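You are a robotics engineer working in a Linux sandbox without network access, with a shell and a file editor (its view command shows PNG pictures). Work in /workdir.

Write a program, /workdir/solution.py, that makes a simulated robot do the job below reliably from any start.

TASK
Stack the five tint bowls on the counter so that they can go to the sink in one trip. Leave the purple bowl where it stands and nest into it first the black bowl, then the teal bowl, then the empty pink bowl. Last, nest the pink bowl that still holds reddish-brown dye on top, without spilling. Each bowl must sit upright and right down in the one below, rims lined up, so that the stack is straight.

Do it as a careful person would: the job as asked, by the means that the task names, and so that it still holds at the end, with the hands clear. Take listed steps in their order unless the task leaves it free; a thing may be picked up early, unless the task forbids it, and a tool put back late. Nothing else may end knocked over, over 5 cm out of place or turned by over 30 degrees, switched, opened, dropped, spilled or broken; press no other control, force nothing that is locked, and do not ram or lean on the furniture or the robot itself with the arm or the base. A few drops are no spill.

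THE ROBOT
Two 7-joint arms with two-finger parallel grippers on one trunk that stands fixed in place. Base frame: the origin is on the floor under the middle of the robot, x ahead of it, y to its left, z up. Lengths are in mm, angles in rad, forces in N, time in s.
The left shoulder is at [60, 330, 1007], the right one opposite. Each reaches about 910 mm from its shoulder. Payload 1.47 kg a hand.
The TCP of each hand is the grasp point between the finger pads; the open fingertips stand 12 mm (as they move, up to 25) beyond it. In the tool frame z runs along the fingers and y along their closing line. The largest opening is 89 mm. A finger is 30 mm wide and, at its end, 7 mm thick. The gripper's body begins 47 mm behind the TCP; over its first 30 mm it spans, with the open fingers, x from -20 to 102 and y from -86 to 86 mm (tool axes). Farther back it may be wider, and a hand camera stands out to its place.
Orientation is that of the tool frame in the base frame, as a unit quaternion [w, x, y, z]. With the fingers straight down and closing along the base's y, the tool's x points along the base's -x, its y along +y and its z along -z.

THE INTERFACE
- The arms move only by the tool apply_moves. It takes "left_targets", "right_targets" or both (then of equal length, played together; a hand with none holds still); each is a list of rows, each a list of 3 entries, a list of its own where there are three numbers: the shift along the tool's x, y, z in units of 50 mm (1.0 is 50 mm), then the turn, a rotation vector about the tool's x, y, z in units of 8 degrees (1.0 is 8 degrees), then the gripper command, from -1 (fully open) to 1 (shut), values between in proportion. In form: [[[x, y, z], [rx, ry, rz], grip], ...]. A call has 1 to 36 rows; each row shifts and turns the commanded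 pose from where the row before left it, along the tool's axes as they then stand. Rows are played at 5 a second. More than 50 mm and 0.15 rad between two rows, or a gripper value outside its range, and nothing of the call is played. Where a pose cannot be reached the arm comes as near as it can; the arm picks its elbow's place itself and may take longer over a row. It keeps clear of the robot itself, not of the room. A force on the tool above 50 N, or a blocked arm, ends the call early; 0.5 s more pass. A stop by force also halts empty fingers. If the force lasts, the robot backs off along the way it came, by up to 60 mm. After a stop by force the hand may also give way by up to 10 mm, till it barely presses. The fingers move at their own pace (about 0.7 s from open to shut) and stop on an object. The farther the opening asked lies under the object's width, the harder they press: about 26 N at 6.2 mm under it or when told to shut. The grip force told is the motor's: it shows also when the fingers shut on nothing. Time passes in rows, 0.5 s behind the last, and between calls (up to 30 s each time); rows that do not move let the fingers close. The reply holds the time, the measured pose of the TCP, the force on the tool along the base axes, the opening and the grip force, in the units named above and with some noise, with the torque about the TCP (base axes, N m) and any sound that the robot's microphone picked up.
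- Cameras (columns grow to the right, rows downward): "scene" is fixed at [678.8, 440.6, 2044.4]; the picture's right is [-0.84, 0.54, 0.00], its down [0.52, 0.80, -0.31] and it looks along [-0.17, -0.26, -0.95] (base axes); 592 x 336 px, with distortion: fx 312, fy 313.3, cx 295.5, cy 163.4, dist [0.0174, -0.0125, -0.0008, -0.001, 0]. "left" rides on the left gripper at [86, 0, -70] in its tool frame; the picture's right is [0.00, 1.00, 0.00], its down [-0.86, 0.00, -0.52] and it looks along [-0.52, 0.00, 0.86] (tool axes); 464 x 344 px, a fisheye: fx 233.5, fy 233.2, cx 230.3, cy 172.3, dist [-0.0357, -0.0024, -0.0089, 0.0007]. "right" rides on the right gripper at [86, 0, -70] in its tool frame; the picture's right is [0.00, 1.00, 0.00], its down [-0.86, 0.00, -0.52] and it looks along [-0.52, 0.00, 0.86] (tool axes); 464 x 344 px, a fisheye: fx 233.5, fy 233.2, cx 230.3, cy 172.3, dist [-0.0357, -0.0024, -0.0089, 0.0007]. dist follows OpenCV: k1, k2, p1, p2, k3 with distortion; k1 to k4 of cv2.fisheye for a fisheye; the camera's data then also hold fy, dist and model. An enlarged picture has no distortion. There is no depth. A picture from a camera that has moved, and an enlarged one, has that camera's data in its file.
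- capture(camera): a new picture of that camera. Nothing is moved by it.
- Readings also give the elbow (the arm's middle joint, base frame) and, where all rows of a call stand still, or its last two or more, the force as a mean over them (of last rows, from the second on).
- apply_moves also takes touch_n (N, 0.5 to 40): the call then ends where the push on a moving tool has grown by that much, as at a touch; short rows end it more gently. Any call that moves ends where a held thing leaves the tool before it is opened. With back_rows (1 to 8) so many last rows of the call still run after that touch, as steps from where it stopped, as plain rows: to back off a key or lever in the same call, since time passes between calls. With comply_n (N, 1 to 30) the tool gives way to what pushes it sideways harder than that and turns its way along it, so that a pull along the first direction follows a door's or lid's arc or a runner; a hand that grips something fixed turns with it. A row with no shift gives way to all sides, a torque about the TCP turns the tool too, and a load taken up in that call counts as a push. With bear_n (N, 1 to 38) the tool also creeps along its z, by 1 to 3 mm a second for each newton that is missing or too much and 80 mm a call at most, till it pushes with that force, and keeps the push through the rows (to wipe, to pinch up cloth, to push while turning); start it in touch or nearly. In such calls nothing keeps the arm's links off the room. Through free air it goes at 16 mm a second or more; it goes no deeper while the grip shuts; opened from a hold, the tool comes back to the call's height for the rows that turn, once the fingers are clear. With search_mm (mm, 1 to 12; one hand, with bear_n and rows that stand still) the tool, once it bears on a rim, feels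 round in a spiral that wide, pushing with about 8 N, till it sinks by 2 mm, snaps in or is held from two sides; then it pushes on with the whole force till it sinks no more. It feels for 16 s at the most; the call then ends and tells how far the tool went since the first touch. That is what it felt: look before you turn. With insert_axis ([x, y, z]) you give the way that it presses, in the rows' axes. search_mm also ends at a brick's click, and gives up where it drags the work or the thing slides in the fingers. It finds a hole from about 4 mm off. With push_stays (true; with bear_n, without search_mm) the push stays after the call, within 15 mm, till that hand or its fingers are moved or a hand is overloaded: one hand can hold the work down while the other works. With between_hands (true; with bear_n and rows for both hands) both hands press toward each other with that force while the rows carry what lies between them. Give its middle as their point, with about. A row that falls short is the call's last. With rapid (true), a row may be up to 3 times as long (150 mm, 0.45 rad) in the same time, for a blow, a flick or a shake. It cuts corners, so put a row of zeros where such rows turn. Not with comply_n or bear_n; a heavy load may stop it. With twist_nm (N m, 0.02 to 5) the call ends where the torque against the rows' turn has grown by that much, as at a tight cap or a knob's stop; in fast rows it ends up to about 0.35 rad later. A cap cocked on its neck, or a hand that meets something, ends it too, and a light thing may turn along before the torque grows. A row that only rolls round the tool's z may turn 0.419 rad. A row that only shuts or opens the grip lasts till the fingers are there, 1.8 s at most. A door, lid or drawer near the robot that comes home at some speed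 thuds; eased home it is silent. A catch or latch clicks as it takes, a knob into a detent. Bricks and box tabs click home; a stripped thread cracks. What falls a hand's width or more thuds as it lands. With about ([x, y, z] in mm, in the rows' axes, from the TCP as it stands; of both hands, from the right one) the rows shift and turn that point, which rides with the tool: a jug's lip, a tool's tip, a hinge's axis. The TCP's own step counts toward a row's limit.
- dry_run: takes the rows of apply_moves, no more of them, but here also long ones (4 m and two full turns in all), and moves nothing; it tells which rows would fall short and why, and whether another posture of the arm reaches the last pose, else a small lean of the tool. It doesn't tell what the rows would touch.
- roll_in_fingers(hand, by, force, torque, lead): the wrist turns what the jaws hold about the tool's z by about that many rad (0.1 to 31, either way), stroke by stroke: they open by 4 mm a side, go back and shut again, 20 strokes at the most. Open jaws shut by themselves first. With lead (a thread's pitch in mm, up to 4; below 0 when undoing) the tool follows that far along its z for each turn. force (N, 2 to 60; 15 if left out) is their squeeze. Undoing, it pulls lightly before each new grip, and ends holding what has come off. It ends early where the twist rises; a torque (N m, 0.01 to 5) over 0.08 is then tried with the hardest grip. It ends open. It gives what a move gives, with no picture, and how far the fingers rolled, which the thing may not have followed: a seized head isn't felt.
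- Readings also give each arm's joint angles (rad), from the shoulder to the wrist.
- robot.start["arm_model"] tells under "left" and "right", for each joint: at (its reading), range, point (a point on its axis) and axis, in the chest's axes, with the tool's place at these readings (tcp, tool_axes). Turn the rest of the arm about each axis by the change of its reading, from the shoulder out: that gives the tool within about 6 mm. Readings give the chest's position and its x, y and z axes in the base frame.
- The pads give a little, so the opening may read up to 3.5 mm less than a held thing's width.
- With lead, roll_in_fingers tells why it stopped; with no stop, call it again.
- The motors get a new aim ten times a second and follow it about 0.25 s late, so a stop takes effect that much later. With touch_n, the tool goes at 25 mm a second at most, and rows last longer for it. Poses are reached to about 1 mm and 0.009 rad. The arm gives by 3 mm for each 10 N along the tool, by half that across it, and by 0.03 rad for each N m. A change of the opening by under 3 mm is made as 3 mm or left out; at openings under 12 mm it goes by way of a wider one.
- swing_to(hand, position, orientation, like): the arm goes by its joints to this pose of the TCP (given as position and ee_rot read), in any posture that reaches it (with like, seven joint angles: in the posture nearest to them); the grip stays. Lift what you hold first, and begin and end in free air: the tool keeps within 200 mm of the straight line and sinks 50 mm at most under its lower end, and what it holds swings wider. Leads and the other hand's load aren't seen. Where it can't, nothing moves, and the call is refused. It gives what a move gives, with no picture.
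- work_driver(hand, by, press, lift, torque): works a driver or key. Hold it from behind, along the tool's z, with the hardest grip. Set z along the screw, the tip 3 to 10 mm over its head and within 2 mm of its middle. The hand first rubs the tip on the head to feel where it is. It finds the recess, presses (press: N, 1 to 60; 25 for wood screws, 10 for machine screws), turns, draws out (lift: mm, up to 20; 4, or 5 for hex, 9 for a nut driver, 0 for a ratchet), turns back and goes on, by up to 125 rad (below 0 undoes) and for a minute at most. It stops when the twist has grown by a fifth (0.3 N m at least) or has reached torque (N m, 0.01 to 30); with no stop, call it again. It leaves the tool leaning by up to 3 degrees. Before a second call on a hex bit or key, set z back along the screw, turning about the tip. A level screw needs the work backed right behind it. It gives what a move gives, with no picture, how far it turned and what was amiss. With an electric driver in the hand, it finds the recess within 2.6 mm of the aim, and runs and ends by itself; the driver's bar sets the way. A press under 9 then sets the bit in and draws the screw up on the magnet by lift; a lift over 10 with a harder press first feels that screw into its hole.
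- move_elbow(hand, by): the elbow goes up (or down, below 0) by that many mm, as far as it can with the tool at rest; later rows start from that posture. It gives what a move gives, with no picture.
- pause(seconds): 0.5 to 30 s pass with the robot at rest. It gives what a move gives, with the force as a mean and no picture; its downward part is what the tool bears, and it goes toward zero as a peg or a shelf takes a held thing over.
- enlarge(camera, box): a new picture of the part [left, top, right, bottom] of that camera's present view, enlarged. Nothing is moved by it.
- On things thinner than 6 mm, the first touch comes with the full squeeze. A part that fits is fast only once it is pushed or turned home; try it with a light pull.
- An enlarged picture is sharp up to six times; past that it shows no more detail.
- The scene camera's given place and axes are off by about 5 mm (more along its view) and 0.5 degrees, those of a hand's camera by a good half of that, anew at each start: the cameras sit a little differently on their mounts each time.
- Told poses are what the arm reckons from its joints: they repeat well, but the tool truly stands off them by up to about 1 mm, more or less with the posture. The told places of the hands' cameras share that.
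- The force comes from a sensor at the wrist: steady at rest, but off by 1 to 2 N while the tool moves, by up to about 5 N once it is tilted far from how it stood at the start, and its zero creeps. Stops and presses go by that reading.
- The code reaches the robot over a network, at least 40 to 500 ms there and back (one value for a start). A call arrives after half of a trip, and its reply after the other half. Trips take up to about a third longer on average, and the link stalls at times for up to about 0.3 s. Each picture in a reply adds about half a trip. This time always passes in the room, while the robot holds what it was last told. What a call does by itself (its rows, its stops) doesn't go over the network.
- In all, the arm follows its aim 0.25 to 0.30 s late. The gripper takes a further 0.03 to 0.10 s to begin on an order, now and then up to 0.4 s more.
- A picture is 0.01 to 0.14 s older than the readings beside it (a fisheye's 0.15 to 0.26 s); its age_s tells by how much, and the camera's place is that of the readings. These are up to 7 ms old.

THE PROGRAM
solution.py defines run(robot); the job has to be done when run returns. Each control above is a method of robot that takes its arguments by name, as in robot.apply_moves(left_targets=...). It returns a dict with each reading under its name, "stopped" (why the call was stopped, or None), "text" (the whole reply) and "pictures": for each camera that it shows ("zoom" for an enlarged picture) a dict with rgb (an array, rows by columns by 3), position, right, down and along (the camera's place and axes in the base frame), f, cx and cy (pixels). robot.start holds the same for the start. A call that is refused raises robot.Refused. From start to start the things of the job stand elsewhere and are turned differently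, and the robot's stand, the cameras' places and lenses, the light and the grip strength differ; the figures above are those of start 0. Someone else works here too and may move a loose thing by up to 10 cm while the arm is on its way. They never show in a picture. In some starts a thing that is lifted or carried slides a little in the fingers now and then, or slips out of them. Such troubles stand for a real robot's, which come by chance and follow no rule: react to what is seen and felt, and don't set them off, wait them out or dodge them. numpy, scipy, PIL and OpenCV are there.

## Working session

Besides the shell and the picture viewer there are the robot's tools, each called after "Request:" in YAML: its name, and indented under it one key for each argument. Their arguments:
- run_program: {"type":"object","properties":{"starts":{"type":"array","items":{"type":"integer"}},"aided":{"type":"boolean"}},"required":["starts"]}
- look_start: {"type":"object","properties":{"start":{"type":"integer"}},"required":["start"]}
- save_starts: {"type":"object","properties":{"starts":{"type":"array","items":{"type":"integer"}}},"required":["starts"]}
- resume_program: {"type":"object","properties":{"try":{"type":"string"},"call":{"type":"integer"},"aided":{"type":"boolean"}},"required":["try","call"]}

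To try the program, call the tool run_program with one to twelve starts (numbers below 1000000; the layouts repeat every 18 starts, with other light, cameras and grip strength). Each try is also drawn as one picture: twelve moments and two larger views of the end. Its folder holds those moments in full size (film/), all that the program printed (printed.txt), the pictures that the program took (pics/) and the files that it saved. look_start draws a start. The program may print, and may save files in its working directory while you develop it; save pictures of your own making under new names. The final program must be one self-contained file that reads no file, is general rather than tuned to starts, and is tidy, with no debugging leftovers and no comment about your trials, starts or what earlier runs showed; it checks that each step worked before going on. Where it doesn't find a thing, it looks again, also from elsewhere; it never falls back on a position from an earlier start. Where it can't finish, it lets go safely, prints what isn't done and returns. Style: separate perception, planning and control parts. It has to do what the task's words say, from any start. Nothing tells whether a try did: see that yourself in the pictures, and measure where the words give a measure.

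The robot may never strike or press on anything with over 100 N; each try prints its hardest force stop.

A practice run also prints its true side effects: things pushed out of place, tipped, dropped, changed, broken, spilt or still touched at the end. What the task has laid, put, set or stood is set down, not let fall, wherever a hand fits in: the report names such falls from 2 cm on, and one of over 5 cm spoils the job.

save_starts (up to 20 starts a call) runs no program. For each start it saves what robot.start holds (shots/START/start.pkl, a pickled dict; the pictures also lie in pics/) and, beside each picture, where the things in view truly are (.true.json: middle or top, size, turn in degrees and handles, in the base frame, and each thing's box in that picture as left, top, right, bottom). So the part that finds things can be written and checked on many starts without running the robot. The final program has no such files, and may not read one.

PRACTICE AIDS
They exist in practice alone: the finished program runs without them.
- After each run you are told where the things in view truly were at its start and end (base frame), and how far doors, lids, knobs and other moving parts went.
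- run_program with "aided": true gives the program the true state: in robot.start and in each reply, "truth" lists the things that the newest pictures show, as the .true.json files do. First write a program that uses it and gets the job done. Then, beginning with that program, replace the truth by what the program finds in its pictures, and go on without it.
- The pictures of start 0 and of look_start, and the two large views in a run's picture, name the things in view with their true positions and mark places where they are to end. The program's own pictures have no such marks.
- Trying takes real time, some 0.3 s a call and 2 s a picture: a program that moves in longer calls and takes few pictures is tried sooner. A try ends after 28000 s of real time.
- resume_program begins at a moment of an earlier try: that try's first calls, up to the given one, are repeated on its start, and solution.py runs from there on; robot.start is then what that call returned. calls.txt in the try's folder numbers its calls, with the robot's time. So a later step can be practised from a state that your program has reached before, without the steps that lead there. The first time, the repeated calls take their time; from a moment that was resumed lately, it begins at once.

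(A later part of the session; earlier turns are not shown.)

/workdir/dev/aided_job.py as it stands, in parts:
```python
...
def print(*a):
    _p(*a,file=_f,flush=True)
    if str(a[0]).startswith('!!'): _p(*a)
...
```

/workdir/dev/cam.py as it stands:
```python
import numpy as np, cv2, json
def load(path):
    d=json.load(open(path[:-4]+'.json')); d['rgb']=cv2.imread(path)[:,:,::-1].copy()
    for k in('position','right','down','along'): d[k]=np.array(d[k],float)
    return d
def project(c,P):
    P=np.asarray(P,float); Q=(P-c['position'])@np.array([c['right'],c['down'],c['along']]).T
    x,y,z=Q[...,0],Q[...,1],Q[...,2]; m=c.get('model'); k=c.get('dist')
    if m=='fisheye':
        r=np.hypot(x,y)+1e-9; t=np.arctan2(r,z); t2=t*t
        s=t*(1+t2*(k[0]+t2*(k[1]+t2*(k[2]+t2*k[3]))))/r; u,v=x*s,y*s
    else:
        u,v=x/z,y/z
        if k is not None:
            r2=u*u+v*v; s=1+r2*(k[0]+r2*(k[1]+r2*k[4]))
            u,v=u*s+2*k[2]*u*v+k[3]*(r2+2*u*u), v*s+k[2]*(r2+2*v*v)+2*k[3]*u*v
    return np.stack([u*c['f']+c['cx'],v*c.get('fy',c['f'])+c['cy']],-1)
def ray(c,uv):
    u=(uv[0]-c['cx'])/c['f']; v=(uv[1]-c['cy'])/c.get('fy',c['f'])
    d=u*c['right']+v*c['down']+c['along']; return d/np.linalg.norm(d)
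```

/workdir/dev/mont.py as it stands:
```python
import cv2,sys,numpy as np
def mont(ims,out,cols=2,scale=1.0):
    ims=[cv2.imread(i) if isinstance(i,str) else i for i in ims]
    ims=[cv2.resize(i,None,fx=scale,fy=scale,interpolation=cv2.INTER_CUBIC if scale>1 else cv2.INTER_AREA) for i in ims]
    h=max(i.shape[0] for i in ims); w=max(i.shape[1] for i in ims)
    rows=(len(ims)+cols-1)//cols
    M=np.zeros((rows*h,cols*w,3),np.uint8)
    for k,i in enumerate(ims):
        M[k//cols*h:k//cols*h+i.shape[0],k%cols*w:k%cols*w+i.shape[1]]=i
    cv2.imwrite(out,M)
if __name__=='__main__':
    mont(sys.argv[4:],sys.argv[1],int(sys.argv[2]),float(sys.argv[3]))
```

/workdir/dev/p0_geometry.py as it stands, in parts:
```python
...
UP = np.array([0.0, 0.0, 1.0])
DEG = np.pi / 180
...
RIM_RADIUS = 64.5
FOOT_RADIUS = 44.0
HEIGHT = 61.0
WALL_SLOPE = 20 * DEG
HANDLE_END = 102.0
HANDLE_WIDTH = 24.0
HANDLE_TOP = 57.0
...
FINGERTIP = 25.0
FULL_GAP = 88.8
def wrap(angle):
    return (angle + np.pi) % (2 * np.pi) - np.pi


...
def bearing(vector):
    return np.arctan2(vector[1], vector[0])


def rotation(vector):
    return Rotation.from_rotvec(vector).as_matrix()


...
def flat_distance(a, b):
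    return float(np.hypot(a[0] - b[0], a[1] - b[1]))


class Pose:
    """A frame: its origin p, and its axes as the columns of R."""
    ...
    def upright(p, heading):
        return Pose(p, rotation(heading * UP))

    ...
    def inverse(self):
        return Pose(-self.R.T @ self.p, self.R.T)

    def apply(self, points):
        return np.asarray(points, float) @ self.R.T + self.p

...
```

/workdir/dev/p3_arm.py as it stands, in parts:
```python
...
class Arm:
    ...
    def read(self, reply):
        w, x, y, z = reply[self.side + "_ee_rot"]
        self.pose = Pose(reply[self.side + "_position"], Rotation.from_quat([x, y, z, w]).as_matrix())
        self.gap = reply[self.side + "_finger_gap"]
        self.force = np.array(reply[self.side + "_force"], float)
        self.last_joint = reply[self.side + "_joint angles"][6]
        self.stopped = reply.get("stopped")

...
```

View /workdir/pics/a.png

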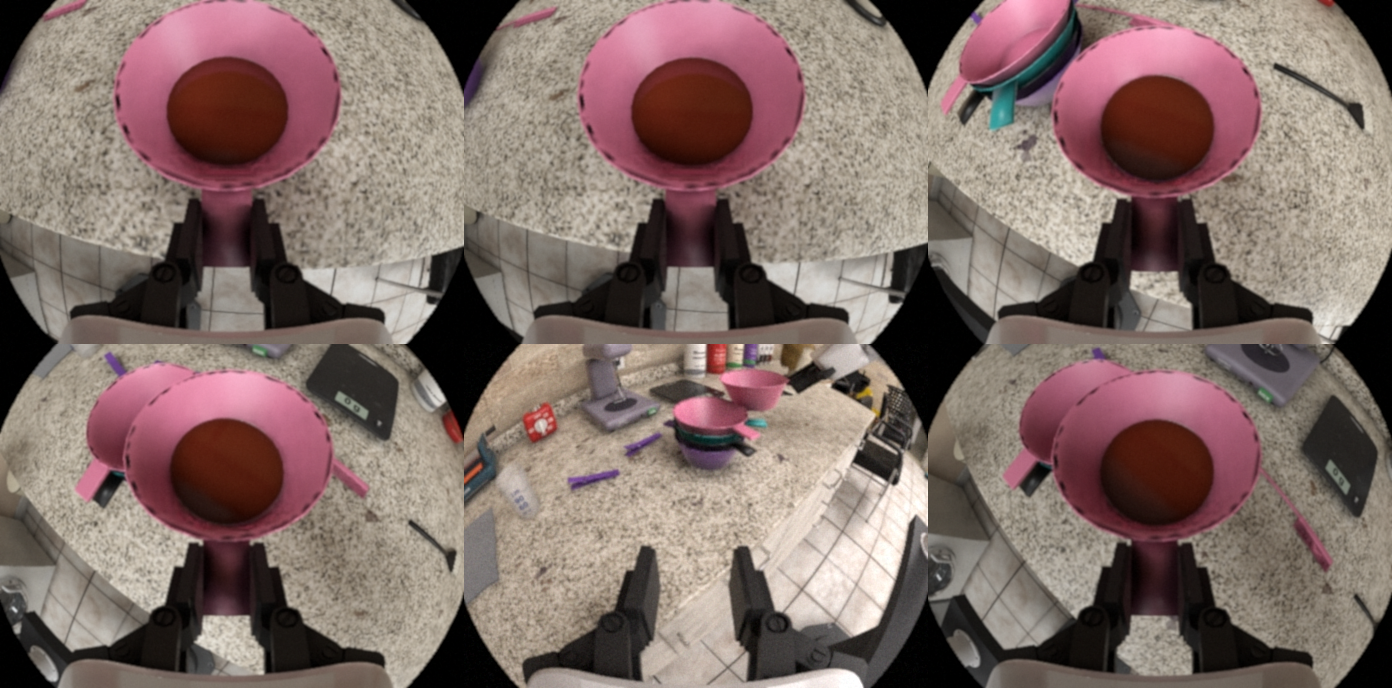

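```bash
cd /workdir; cat > dev/colstat.py <<'EOF'
import pickle,sys,glob
sys.path.insert(0,'dev')
from cam import *
import matplotlib
EOF
python3 -c "import matplotlib" ; python3 - <<'EOF'
import pickle,sys,glob
sys.path.insert(0,'dev')
from cam import *
from collections import defaultdict
S=defaultdict(list)
a=np.linspace(0,6.28,40); ring=np.stack([np.cos(a),np.sin(a),0*a],1)
for f in sorted(glob.glob('runs/00[56]_start*/log.pkl')):
    L=pickle.load(open(f,'rb'))
    for l in L:
        if l['tag'] not in('start','pregrasp','parked'): continue
        c=l['pic']; rgb=c['rgb']; hsv=cv2.cvtColor(cv2.GaussianBlur(rgb,(0,0),0.7).astype(np.float32)/255,cv2.COLOR_RGB2HSV)
        for n,(p,h) in l['bowls'].items():
            if n not in l['info'] or (l['tag']=='pregrasp' and (np.linalg.norm(p-c['position'])>230 or n=='purple' or p[2]>910 or (l['hands'][l['cam']][2]<45) or np.linalg.norm(p[:2]-l['hands'][l['cam']][0][:2])>135)): continue
            if l['tag']=='parked' and n not in('purple',): continue
            uv=project(c,p+ring*50+[0,0,61]); m=np.zeros(rgb.shape[:2],np.uint8); cv2.fillPoly(m,[uv.astype(np.int32)],1)
            if n=='dye':
                uv=project(c,p+ring*35+[0,0,20]); m2=np.zeros(rgb.shape[:2],np.uint8); cv2.fillPoly(m2,[uv.astype(np.int32)],1); m&=m2
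            if m.sum()>20:
                x=hsv[m>0].copy()
                if n in('pink','dye'): x[:,0]=(x[:,0]+180)%360-180
                S[n,l['cam']=='scene'].append(np.percentile(x,[5,50,95],axis=0))
        if l['tag']=='start' or l['tag']=='parked':
            p=l['bowls']['purple'][0]; g=np.array([[p[0]+x,p[1]+y,905] for x in range(-80,100,4) for y in range(-300,300,4)]); uv=project(c,g).astype(int)
            ok=(uv>=0).all(1)&(uv[:,0]<rgb.shape[1])&(uv[:,1]<rgb.shape[0]); x=hsv[uv[ok,1],uv[ok,0]]; x=x[(x[:,1]<.35)&(x[:,2]>.25)]
            S['granite',l['cam']=='scene'].append(np.percentile(x,[5,50,95],axis=0))
np.set_printoptions(precision=2,suppress=True,linewidth=200)
for k,v in sorted(S.items()):
    v=np.array(v); print(k,len(v),*[f'{ch}: lo {v[:,0,i].min():.2f} med {v[:,1,i].min():.2f}..{v[:,1,i].max():.2f} hi {v[:,2,i].max():.2f} |' for i,ch in enumerate('HSV')])
EOF
```

```text
Traceback (most recent call last):
  File "<string>", line 1, in <module>
    import matplotlib
ModuleNotFoundError: No module named 'matplotlib'
Traceback (most recent call last):
  File "<stdin>", line 13, in <module>
IndexError: tuple index out of range
```

```bash
cd /workdir; rm dev/colstat.py; python3 - <<'EOF'
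import pickle,sys,glob
sys.path.insert(0,'dev')
from cam import *
from collections import defaultdict
S=defaultdict(list)
a=np.linspace(0,6.28,40); ring=np.stack([np.cos(a),np.sin(a),0*a],1)
for f in sorted(glob.glob('runs/00[56]_start*/log.pkl')):
    L=pickle.load(open(f,'rb'))
    for l in L:
        if l['tag'] not in('start','shut','parked'): continue
        c=l['pic']; rgb=c['rgb']; hsv=cv2.cvtColor(cv2.GaussianBlur(rgb,(0,0),0.7).astype(np.float32)/255,cv2.COLOR_RGB2HSV)
        for n,(p,h) in l['bowls'].items():
            if l['tag']=='shut' and (n!=l['held'] or abs((p-c['position'])@c['right'])>10): continue
            if l['tag']=='parked' and n not in('purple',): continue
            uv=project(c,p+ring*50+[0,0,61]); m=np.zeros(rgb.shape[:2],np.uint8); cv2.fillPoly(m,[uv.astype(np.int32)],1)
            if n=='dye':
                uv=project(c,p+ring*35+[0,0,20]); m2=np.zeros(rgb.shape[:2],np.uint8); cv2.fillPoly(m2,[uv.astype(np.int32)],1); m&=m2
            if m.sum()>20:
                x=hsv[m>0].copy()
                if n in('pink','dye'): x[:,0]=(x[:,0]+180)%360-180
                S[n,l['cam']=='scene'].append(np.percentile(x,[10,50,90],axis=0))
        if l['tag']=='start' or l['tag']=='parked':
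            p=l['bowls']['purple'][0]; g=np.array([[p[0]+x,p[1]+y,905] for x in range(-80,100,4) for y in range(-300,300,4)]); uv=project(c,g).astype(int)
            ok=(uv>=0).all(1)&(uv[:,0]<rgb.shape[1])&(uv[:,1]<rgb.shape[0]); x=hsv[uv[ok,1],uv[ok,0]]; x=x[(x[:,1]<.35)&(x[:,2]>.25)]
            S['granite',l['cam']=='scene'].append(np.percentile(x,[10,50,90],axis=0))
np.set_printoptions(precision=2,suppress=True,linewidth=200)
for k,v in sorted(S.items()):
    v=np.array(v); print(k,len(v),*[f'{ch}: lo {v[:,0,i].min():.2f} med {v[:,1,i].min():.2f}..{v[:,1,i].max():.2f} hi {v[:,2,i].max():.2f} |' for i,ch in enumerate('HSV')])
EOF
```

```text
('black', False) 18 H: lo 0.00 med 22.50..210.00 hi 300.00 | S: lo 0.00 med 0.05..0.15 hi 0.36 | V: lo 0.03 med 0.10..0.15 hi 0.33 |
('black', True) 18 H: lo 0.00 med 20.00..60.00 hi 300.00 | S: lo 0.00 med 0.04..0.15 hi 0.43 | V: lo 0.02 med 0.08..0.18 hi 0.39 |
('dye', False) 18 H: lo 2.02 med 7.83..13.33 hi 15.21 | S: lo 0.61 med 0.66..0.82 hi 0.87 | V: lo 0.26 med 0.31..0.44 hi 0.51 |
('dye', True) 18 H: lo -5.34 med 8.00..11.30 hi 12.19 | S: lo 0.51 med 0.60..0.85 hi 0.87 | V: lo 0.25 med 0.29..0.41 hi 0.47 |
('granite', False) 24 H: lo 24.00 med 31.03..50.00 hi 297.00 | S: lo 0.06 med 0.09..0.20 hi 0.29 | V: lo 0.28 med 0.48..0.73 hi 0.85 |
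('granite', True) 18 H: lo 27.27 med 31.30..44.00 hi 173.02 | S: lo 0.07 med 0.10..0.22 hi 0.26 | V: lo 0.36 med 0.53..0.68 hi 0.84 |
('pink', False) 18 H: lo -31.08 med -25.82..-15.14 hi -10.98 | S: lo 0.33 med 0.44..0.48 hi 0.62 | V: lo 0.35 med 0.59..0.91 hi 1.00 |
('pink', True) 18 H: lo -23.13 med -20.00..-12.75 hi -9.89 | S: lo 0.37 med 0.42..0.48 hi 0.60 | V: lo 0.32 med 0.57..0.89 hi 0.98 |
('purple', False) 24 H: lo 261.18 med 264.75..275.45 hi 277.36 | S: lo 0.28 med 0.41..0.49 hi 0.56 | V: lo 0.34 med 0.45..0.73 hi 0.84 |
('purple', True) 18 H: lo 262.00 med 266.09..274.91 hi 276.77 | S: lo 0.34 med 0.49..0.54 hi 0.66 | V: lo 0.20 med 0.36..0.55 hi 0.67 |
('teal', False) 19 H: lo 174.23 med 175.33..182.95 hi 184.14 | S: lo 0.51 med 0.68..0.71 hi 0.79 | V: lo 0.23 med 0.38..0.58 hi 0.79 |
('teal', True) 18 H: lo 172.86 med 175.38..181.25 hi 183.00 | S: lo 0.44 med 0.61..0.70 hi 0.83 | V: lo 0.18 med 0.28..0.47 hi 0.58 |
```

```bash
cd /workdir; cat > dev/p1_vision.py <<'EOF'

# ======================================================================
# Perception
# ======================================================================

# Hue in degrees, and the saturation from which a pixel counts as that colour.
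TINTS = {"purple": (268, 0.20), "teal": (178, 0.24), "pink": (338, 0.25), "brown": (10, 0.45)}
COLOURS = {"purple": "purple", "black": "black", "teal": "teal", "pink": "pink", "dye": "pink"}
DYE_LEVEL = 20.0


def ring(radius, height, count=48):
    angles = np.arange(count) * 2 * np.pi / count
    return np.column_stack([radius * np.cos(angles), radius * np.sin(angles), np.full(count, height)])


def block(xs, ys, zs):
    """Points on a box, close enough to follow a fisheye's bent lines."""
    return np.array([(x, y, z) for x in np.linspace(*xs, 3) for y in np.linspace(*ys, 3)
                     for z in np.linspace(*zs, 3)])


BODY = np.vstack([ring(RIM_RADIUS, HEIGHT), ring(FOOT_RADIUS, 0.0)])
HANDLE = block((RIM_RADIUS, HANDLE_END), (-HANDLE_WIDTH / 2, HANDLE_WIDTH / 2), (HANDLE_TOP - 8, HANDLE_TOP))


def hand_blocks(gap):
    """The parts of a hand that its own camera sees, in the tool frame."""
    half = gap / 2
    blocks = [block((-20, 40), (-50, 50), (-70, -47))]
    for s in (-1, 1):
        blocks.append(block((-16, 16), (s * (half - 1), s * (half + 11)), (-25, FINGERTIP - 13 * (gap / FULL_GAP) ** 3)))
        blocks.append(block((-18, 18), (s * (half - 3), s * (half + 24)), (-50, -16)))
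        blocks.append(block((-20, 20), (s * half, s * (half + 42)), (-60, -34)))
    return blocks


class View:
    """A picture with its camera, and the things known to stand in its way."""

    def __init__(self, picture, mount=None, blocks=()):
        self.picture = picture
        self.told = Pose(picture["position"], np.column_stack([picture[k] for k in ("right", "down", "along")]))
        self.camera = self.told if mount is None else self.told @ mount
        rgb = cv2.GaussianBlur(np.asarray(picture["rgb"], np.float32) / 255, (0, 0), 0.6)
        self.hsv = cv2.cvtColor(rgb, cv2.COLOR_RGB2HSV)
        self.maps = {}
        self.clear = np.zeros(rgb.shape[:2], np.uint8)
        self.clear[2:-2, 2:-2] = 1
        if picture.get("model") == "fisheye":
            rows, columns = np.indices(self.clear.shape)
            self.clear[np.hypot(columns - picture["cx"], rows - picture["cy"]) > 0.97 * picture["f"]] = 0
        self.clear = self.without(blocks)

    def project(self, points, camera=None):
        x, y, z = np.moveaxis((camera or self.camera).inverse().apply(points), -1, 0)
        k = self.picture.get("dist")
        if self.picture.get("model") == "fisheye":
            r = np.hypot(x, y) + 1e-9
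            angle = np.minimum(np.arctan2(r, z), 1.3)
            scale = angle * np.polyval([k[3], k[2], k[1], k[0], 1], angle ** 2) / r
            u, v = x * scale, y * scale
        else:
            z = np.maximum(z, 0.4 * np.hypot(x, y) + 1e-6)
            u, v = x / z, y / z
            if k is not None:
                r2 = np.minimum(u * u + v * v, 2.0)
                scale = np.polyval([k[4], k[1], k[0], 1], r2)
                u, v = (u * scale + 2 * k[2] * u * v + k[3] * (r2 + 2 * u * u),
                        v * scale + 2 * k[3] * u * v + k[2] * (r2 + 2 * v * v))
        f = self.picture["f"]
        return np.stack([u * f + self.picture["cx"], v * self.picture.get("fy", f) + self.picture["cy"]], -1)

    def without(self, blocks):
        """The clear part of the picture, less what these convex blocks of points cover."""
        mask = self.clear.copy()
        for points in blocks:
            if (self.camera.inverse().apply(points)[:, 2] > 0).any():
                hull = cv2.convexHull(np.round(self.project(points)).astype(np.int32))
                cv2.fillConvexPoly(mask, hull, 0)
                cv2.polylines(mask, [hull], True, 0, 3)
        return mask

    def likeness(self, colour):
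        """For each pixel, from 0 to 1, how well it fits that colour."""
        if colour not in self.maps:
            hue, saturation, value = np.moveaxis(self.hsv, -1, 0)
            if colour == "black":
                grey = (saturation < 0.3) & (value > 0.3) & (self.clear > 0)
                light = np.median(value[grey]) if grey.any() else 0.6
                fit = np.clip((0.72 - value / light) / 0.36, 0, 1)
                fit *= np.clip((0.12 - saturation * value) / 0.05, 0, 1)
            else:
                aim, least = TINTS[colour]
                off = abs((hue - aim + 180) % 360 - 180)
                fit = np.clip(0.5 + (saturation - least) / 0.24, 0, 1)
                fit *= np.clip((36 - off) / 16, 0, 1) * np.clip((value - 0.06) / 0.08, 0, 1)
            self.maps[colour] = fit.astype(np.float32)
        return self.maps[colour]

    def pixel_size(self, point):
        return np.linalg.norm(point - self.camera.p) / self.picture["f"]


def sample(image, pixels):
    """The image's values at these pixels; zero outside it."""
    flat = np.asarray(pixels, np.float32).reshape(-1, 2)
    padded = np.pad(flat, ((0, -len(flat) % 1024), (0, 0))).reshape(-1, 1024, 2)
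    values = cv2.remap(image.astype(np.float32, copy=False), padded, None, cv2.INTER_LINEAR)
    return values.ravel()[:len(flat)].reshape(np.shape(pixels)[:-1])


def outline(eye, nested, covered):
    """Points of a bowl's outline as seen from the eye, with a point just inside each (bowl frame).

    Of a nested bowl only the rim shows; of a covered one, the rim's near side is an edge as well.
    """
    rim, foot = ring(RIM_RADIUS, HEIGHT, 72), ring(FOOT_RADIUS, 0.0, 72)
    outward = ring(np.cos(WALL_SLOPE), -np.sin(WALL_SLOPE), 72)
    shown = ((eye - rim) * outward).sum(axis=1) > 0
    inward = -ring(1.0, 0.0, 72)
    points, inside = [np.empty((0, 3))], [np.empty((0, 3))]

    def add(where, way):
        points.append(where)
        inside.append(np.broadcast_to(way, where.shape))

    if covered:
        add(rim[shown], -UP)
    else:
        add(rim[~shown], inward[~shown])
    if not nested:
        add(foot[shown][::2], UP)
        for k in np.nonzero(shown != np.roll(shown, 1))[0]:
            add(foot[k] + np.linspace(0.2, 0.85, 8)[:, None] * (rim[k] - foot[k]), -outward[k])
    points, inside = np.vstack(points), np.vstack(inside)
    return points, inside


@dataclass
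class Edges:
    """Where points of a bowl's outline were found in a view."""
    view: View
    points: np.ndarray
    pixels: np.ndarray
    normals: np.ndarray
    size: float
    sought: int

    def misses(self, bowl, camera=None):
        """How far the outline of a bowl in this pose lies from them, in mm."""
        shift = self.view.project(bowl.apply(self.points), camera) - self.pixels
        return (shift * self.normals).sum(axis=1) * self.size
EOF
echo
```

```text
(no output)
```

```bash
cd /workdir; python3 - <<'EOF'
s=open('dev/p1_vision.py').read()
a=s.index('def outline('); b=s.index('@dataclass\nclass Edges')
s=s[:a]+'''def outline(eye, nested, covered):
    """A bowl's outline as seen from the eye: rows of point, tangent and a point on its coloured side.

    Of a bowl nested in another only the rim counts, and of a covered one only the rim's near side.
    All is in the bowl's frame.
    """
    rim, foot = ring(RIM_RADIUS, HEIGHT, 72), ring(FOOT_RADIUS, 0.0, 72)
    around = np.cross(UP, ring(1.0, 0.0, 72))
    wall_shows = ((eye - rim) * ring(np.cos(WALL_SLOPE), -np.sin(WALL_SLOPE), 72)).sum(axis=1) > 0
    middle = HEIGHT * UP
    if covered:
        rows = [(rim[k], around[k], 2 * rim[k] - middle) for k in np.nonzero(wall_shows)[0]]
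    else:
        rows = [(rim[k], around[k], middle) for k in np.nonzero(~wall_shows)[0]]
    if not nested:
        rows += [(foot[k], around[k], 0 * UP) for k in np.nonzero(wall_shows)[0][::2]]
        for k in np.nonzero(wall_shows != np.roll(wall_shows, 1))[0]:
            rise = rim[k] - foot[k]
            rows += [(foot[k] + share * rise, rise / HEIGHT, share * middle) for share in np.linspace(0.2, 0.85, 8)]
    return np.array(rows).reshape(-1, 3, 3)


def handle_outline(eye):
    """The two long edges of a handle's outline, in the form that outline gives."""
    rows = []
    for side in (-1, 1):
        z = HANDLE_TOP - 8 * (side * eye[1] > HANDLE_WIDTH / 2)
        rows += [((r, side * HANDLE_WIDTH / 2, z), (1, 0, 0), (r, 0, HANDLE_TOP - 4))
                 for r in np.linspace(RIM_RADIUS + 8, HANDLE_END - 5, 6)]
    return np.array(rows, float)


'''+s[b:]+'''

def trace(view, colour, bowl, rows, clear, reach):
    """Look across each row of an outline, up to reach mm either way, for the colour's edge."""
    size = view.pixel_size(bowl.apply(0.7 * HEIGHT * UP))
    pixels = view.project(bowl.apply(rows[:, 0]))
    along = view.project(bowl.apply(rows[:, 0] + rows[:, 1])) - pixels
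    normals = along[:, ::-1] * [1, -1] / (np.linalg.norm(along, axis=1, keepdims=True) + 1e-9)
    normals *= np.sign(((pixels - view.project(bowl.apply(rows[:, 2]))) * normals).sum(axis=1, keepdims=True))
    step = max(0.5, 0.6 / size)
    width, count = 5, max(4, int(reach / size / step))
    offsets = (np.arange(-count - width, count + width) + 0.5) * step
    across = pixels[:, None] + offsets[:, None] * normals[:, None]
    sums = np.pad(np.cumsum(sample(view.likeness(colour), across), axis=1), ((0, 0), (1, 0)))
    drop = (2 * sums[:, width:-width] - sums[:, :-2 * width] - sums[:, 2 * width:]) / width
    best = np.argmax(drop - 0.15 * np.linspace(-1, 1, 2 * count + 1) ** 2, axis=1).clip(1, 2 * count - 1)
    before, peak, after = (drop[np.arange(len(rows)), best + k] for k in (-1, 0, 1))
    fine = np.clip((after - before) / (2 * np.maximum(2 * peak - before - after, 1e-3)), -1, 1)
    found = pixels + ((best - count + fine) * step)[:, None] * normals
    sought = sample(clear, pixels) > 0.99
    good = sought & (peak > 0.3)
    for side in (-1, 1):
        good &= sample(clear, found + side * width * step * normals) > 0.99
    return Edges(view, rows[good, 0], found[good], normals[good], size, int(sought.sum()))


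def nudged(bowl, change):
    """The bowl shifted by change[:3] in its own axes and turned by change[3:] about its rim's middle."""
    middle = HEIGHT * UP
    R = rotation(change[3:])
    return bowl @ Pose(change[:3] + middle - R @ middle, R)


@dataclass
class Fit:
    pose: Pose
    edges: list
    share: float
    count: int

    @property
    def good(self):
        return self.share > 0.55 and self.count >= 16


def fit_bowl(views, colour, guess, spread, reaches=(14, 6, 3), nested=False, covered=False, hidden=()):
    """Lay a bowl's outline on its edges in these views.

    spread tells how far each of the six ways of nudging may be off the guess; zero holds it.
    hidden lists blocks of points that may stand before the bowl.
    """
    spread = np.array(spread, float)
    free = np.diag(spread)[:, spread > 0]
    masks = [view.without(hidden) for view in views]
    change, bowl = np.zeros(free.shape[1]), guess
    for reach in reaches:
        edges = []
        for view, mask in zip(views, masks):
            rows = outline(bowl.inverse().apply(view.camera.p), nested, covered)
            if len(rows):
                edges.append(trace(view, colour, bowl, rows, mask, reach))
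        if sum(len(e.points) for e in edges) < 8:
            return Fit(guess, [], 0.0, 0)

        def misses(x):
            pose = nudged(guess, free @ x)
            scaled = [soften(e.misses(pose) / max(0.8, 0.6 * e.size), reach / 3) for e in edges]
            return np.concatenate(scaled + [x])

        change = least_squares(misses, change, diff_step=None, method="lm", max_nfev=200).x
        bowl = nudged(guess, free @ change)
    count = sum(int((abs(e.misses(bowl)) < max(1.8, 0.8 * e.size)).sum()) for e in edges)
    return Fit(bowl, edges, count / max(1, sum(e.sought for e in edges)), count)


def soften(misses, scale):
    """Misses whose squares grow only slowly beyond the scale, so that stray edges count little."""
    return np.sign(misses) * scale * np.sqrt(np.log1p((misses / scale) ** 2))


def fit_handle(view, colour, bowl, hidden=(), within=np.pi):
    """The bowl turned so that its handle lies where the view shows it, or None if it shows none."""
    clear = view.without([bowl.apply(BODY), *hidden])
    turns = np.arange(-within, within, 2 * DEG)
    radii = np.linspace(RIM_RADIUS + 6, HANDLE_END - 5, 6)
    strips = []
    for ys in ((-7, 0, 7), (-24, -19), (19, 24)):
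        patch = np.array([(r, y, HANDLE_TOP - 3) for r in radii for y in ys])
        pixels = view.project(bowl.apply(np.einsum("tij,pj->tpi", rotation(turns[:, None] * UP), patch)))
        weight = sample(clear, pixels)
        seen = weight.sum(axis=1)
        strips.append((sample(view.likeness(colour), pixels) * weight).sum(axis=1) / np.maximum(seen, 0.4 * len(patch)))
    score = strips[0] - 0.5 * (strips[1] + strips[2])
    if score.max() < 0.4:
        return None
    near = abs(wrap(turns - turns[score.argmax()])) < 12 * DEG
    weight = np.maximum(score - 0.6 * score.max(), 0) * near
    turn = bearing([weight @ np.cos(turns), weight @ np.sin(turns)])
    return bowl @ Pose.upright(0 * UP, turn)


def search(view, colour, height, around, span):
    """Places on the plane at that height where an upright bowl of this colour may stand, the best first."""
    cell = 4.0
    xs, ys = (around[k] + np.arange(-span[k] - 90, span[k] + 91, cell) for k in (0, 1))
    plane = np.stack([*np.meshgrid(xs, ys, indexing="ij"), np.full((len(xs), len(ys)), height + HEIGHT)], -1)
    pixels = view.project(plane)
    clear = sample(view.clear, pixels)
    colours = sample(view.likeness(colour), pixels) * clear
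    radius = cell * np.hypot(*np.meshgrid(*[np.arange(-21, 22)] * 2))

    def mean(inner, outer):
        kernel = ((radius > inner) & (radius < outer)).astype(np.float32)
        seen = np.maximum(cv2.filter2D(clear, -1, kernel, borderType=cv2.BORDER_CONSTANT), 0.5 * kernel.sum())
        return cv2.filter2D(colours, -1, kernel, borderType=cv2.BORDER_CONSTANT) / seen

    score = mean(RIM_RADIUS - 20, RIM_RADIUS - 2) - mean(RIM_RADIUS + 3, RIM_RADIUS + 19)
    peaks = np.argwhere((score == cv2.dilate(score, np.ones((15, 15), np.uint8))) & (score > 0.25))
    peaks = sorted(peaks, key=lambda at: -score[tuple(at)])[:6]
    return [np.array([xs[i], ys[j], height]) for i, j in peaks]


def dye_share(view, bowl):
    """How much of the bowl's visible floor is covered in dye; None if the view doesn't show the floor."""
    floor = np.vstack([ring(r, DYE_LEVEL, 16) for r in (10, 24, 38)])
    eye = bowl.inverse().apply(view.camera.p)
    at_rim = floor + (eye - floor) * (HEIGHT - DYE_LEVEL) / (eye[2] - DYE_LEVEL)
    pixels = view.project(bowl.apply(floor))
    shown = (np.hypot(at_rim[:, 0], at_rim[:, 1]) < RIM_RADIUS - 6) & (sample(view.clear, pixels) > 0.99)
    return float(sample(view.likeness("brown"), pixels)[shown].mean()) if shown.sum() >= 6 else None

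'''
open('dev/p1_vision.py','w').write(s)
EOF
cat > dev/t_common.py <<'EOF'
import pickle,sys,glob,time
sys.path.insert(0,'dev')
exec(open('dev/p0_geometry.py').read()+open('dev/p1_vision.py').read())
from mont import mont
np.set_printoptions(precision=2,suppress=True,linewidth=200)
MOUNT=Pose([86,0,-70],np.column_stack([[0,1,0],[-0.857,0,-0.515],[-0.515,0,0.857]]))
def mkview(l,mount=None):
    c=l['pic']
    if l['cam']=='scene': return View(c)
    h=l['hands'][l['cam']]
    if h[0] is None: return None
    return View(c,mount,[Pose(h[0],h[1]).apply(b) for b in hand_blocks(h[2])])
def draw(v,fits,scale=2):
    im=np.array(v.picture['rgb'])[:,:,::-1].copy(); im[v.clear==0]=im[v.clear==0]//2+np.array([60,0,0],np.uint8)
    im=cv2.resize(im,None,fx=scale,fy=scale,interpolation=cv2.INTER_CUBIC)
    for f in fits:
        for e in f.edges:
            if e.view is v:
                for p,m in zip(e.pixels,e.misses(f.pose)): cv2.circle(im,tuple(int(x) for x in (p+.5)*scale),2,(0,255,0) if abs(m)<1.8 else (0,0,255),-1)
        cv2.polylines(im,[cv2.convexHull(((v.project(f.pose.apply(HANDLE))+.5)*scale).astype(np.int32))],True,(0,255,255),1)
    return im
EOF
cat > dev/t_fit.py <<'EOF'
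exec(open('dev/t_common.py').read())
rng=np.random.default_rng(0); ims=[]
for f in sorted(glob.glob('runs/006_start*/log.pkl')):
    L=pickle.load(open(f,'rb')); out=[]
    for i,l in enumerate(L):
        if l['tag']!='pregrasp': continue
        n=L[i+2]['held']; p,h=l['bowls'][n]; v=mkview(l); t0=time.time()
        c=search(v,COLOURS[n],905,p+rng.normal(0,20,3),(120,120))
        g=min(c,key=lambda q:flat_distance(q,p))
        F=fit_bowl([v],COLOURS[n],Pose.upright(g,0),(20,20,0,0,0,0))
        H=fit_handle(v,COLOURS[n],F.pose)
        if H: F.pose=F.pose; dh=wrap(H.heading-h)/DEG
        else: dh=99
        e=Pose(*l['hands'][l['cam']][:2]).R.T@(F.pose.p-p)
        out.append(f"{n[0]}{l['cam'][0]} {np.linalg.norm(e):.1f} s{F.share:.2f} h{dh:.0f}"+('' if g is c[0] else '*'))
        if len(ims)<6 and rng.random()<.12:
            im=draw(v,[F],1.4); ims.append(im)
    print(f[9:16],' | '.join(out),round(time.time()-t0,2))
mont(ims,'pics/a.png',3)
EOF
python3 dev/t_fit.py
```

```text
start10 bl 7.0 s0.27 h2 | tr 5.7 s0.94 h1 | pl 3.3 s0.49 h-1 | pl 6.1 s0.29 h1 | dr 6.9 s0.94 h1 0.03
start11 bl 5.3 s0.33 h-0 | bl 4.3 s0.43 h1 | tr 1.5 s0.36 h1 | pl 4.9 s0.60 h1 | dr 6.3 s0.52 h99 | dr 2.9 s0.32 h1 0.05
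start12 bl 7.5 s0.41 h1 | bl 4.5 s0.40 h2 | tr 4.3 s0.56 h0 | tr 1.6 s0.47 h-2 | pl 6.4 s0.31 h4 | dr 5.0 s0.38 h99 | dr 4.0 s0.28 h-0 0.07
start13 bl 2.3 s0.65 h-1 | bl 3.7 s0.60 h1 | tr 6.3 s0.78 h99 | tr 1.0 s0.51 h-0 | pl 3.2 s0.65 h-0 | pl 4.2 s0.43 h1 | dr 1.4 s0.42 h-1 0.04
start14 bl 6.1 s0.52 h-1 | bl 4.1 s0.49 h1 | tr 2.6 s0.39 h0 | pl 3.1 s0.42 h-2 | dr 3.4 s0.32 h1 0.05
start15 bl 2.5 s0.62 h132 | bl 5.6 s0.71 h-0 | tr 5.0 s0.59 h1 | tr 2.7 s0.46 h-2 | pl 2.4 s0.64 h-1 | pl 6.1 s0.44 h-1 | dr 1.4 s0.38 h-1 0.05
start16 bl 5.4 s0.47 h0 | tr 4.4 s0.36 h-2 | tr 4.9 s0.26 h-1 | pl 4.7 s0.38 h-1 | dr 5.6 s0.24 h-1 0.05
start17 bl 4.6 s0.53 h133 | bl 4.0 s0.28 h-0 | tr 6.9 s0.75 h1 | tr 6.2 s0.69 h-1 | pl 2.8 s0.33 h0 | dr 5.7 s0.92 h1 0.03
start6/ bl 5.4 s0.74 h-2 | bl 1.6 s0.86 h1 | tr 4.3 s0.94 h0 | pl 2.8 s0.83 h1 | dr 3.0 s0.92 h0 0.03
start7/ bl 4.5 s0.40 h0 | bl 5.3 s0.67 h1 | tr 2.0 s0.72 h2 | tr 3.4 s0.94 h1 | pl 5.2 s0.40 h1 | dr 2.6 s0.93 h0 0.03
start8/ bl 8.1 s0.51 h-0 | bl 3.7 s0.88 h0 | tr 4.4 s0.74 h-1 | tr 2.6 s0.89 h-1 | pl 5.5 s0.81 h2 | pl 3.4 s0.51 h0 | dr 2.9 s0.81 h-1 0.03
start9/ bl 9.0 s0.69 h1 | bl 6.2 s0.86 h1 | tr 2.0 s0.62 h1 | tr 4.7 s0.94 h0 | pl 8.5 s0.73 h1 | pl 7.0 s0.78 h-0 | dr 0.3 s0.65 h2 | dr 4.8 s0.93 h0 0.03
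```

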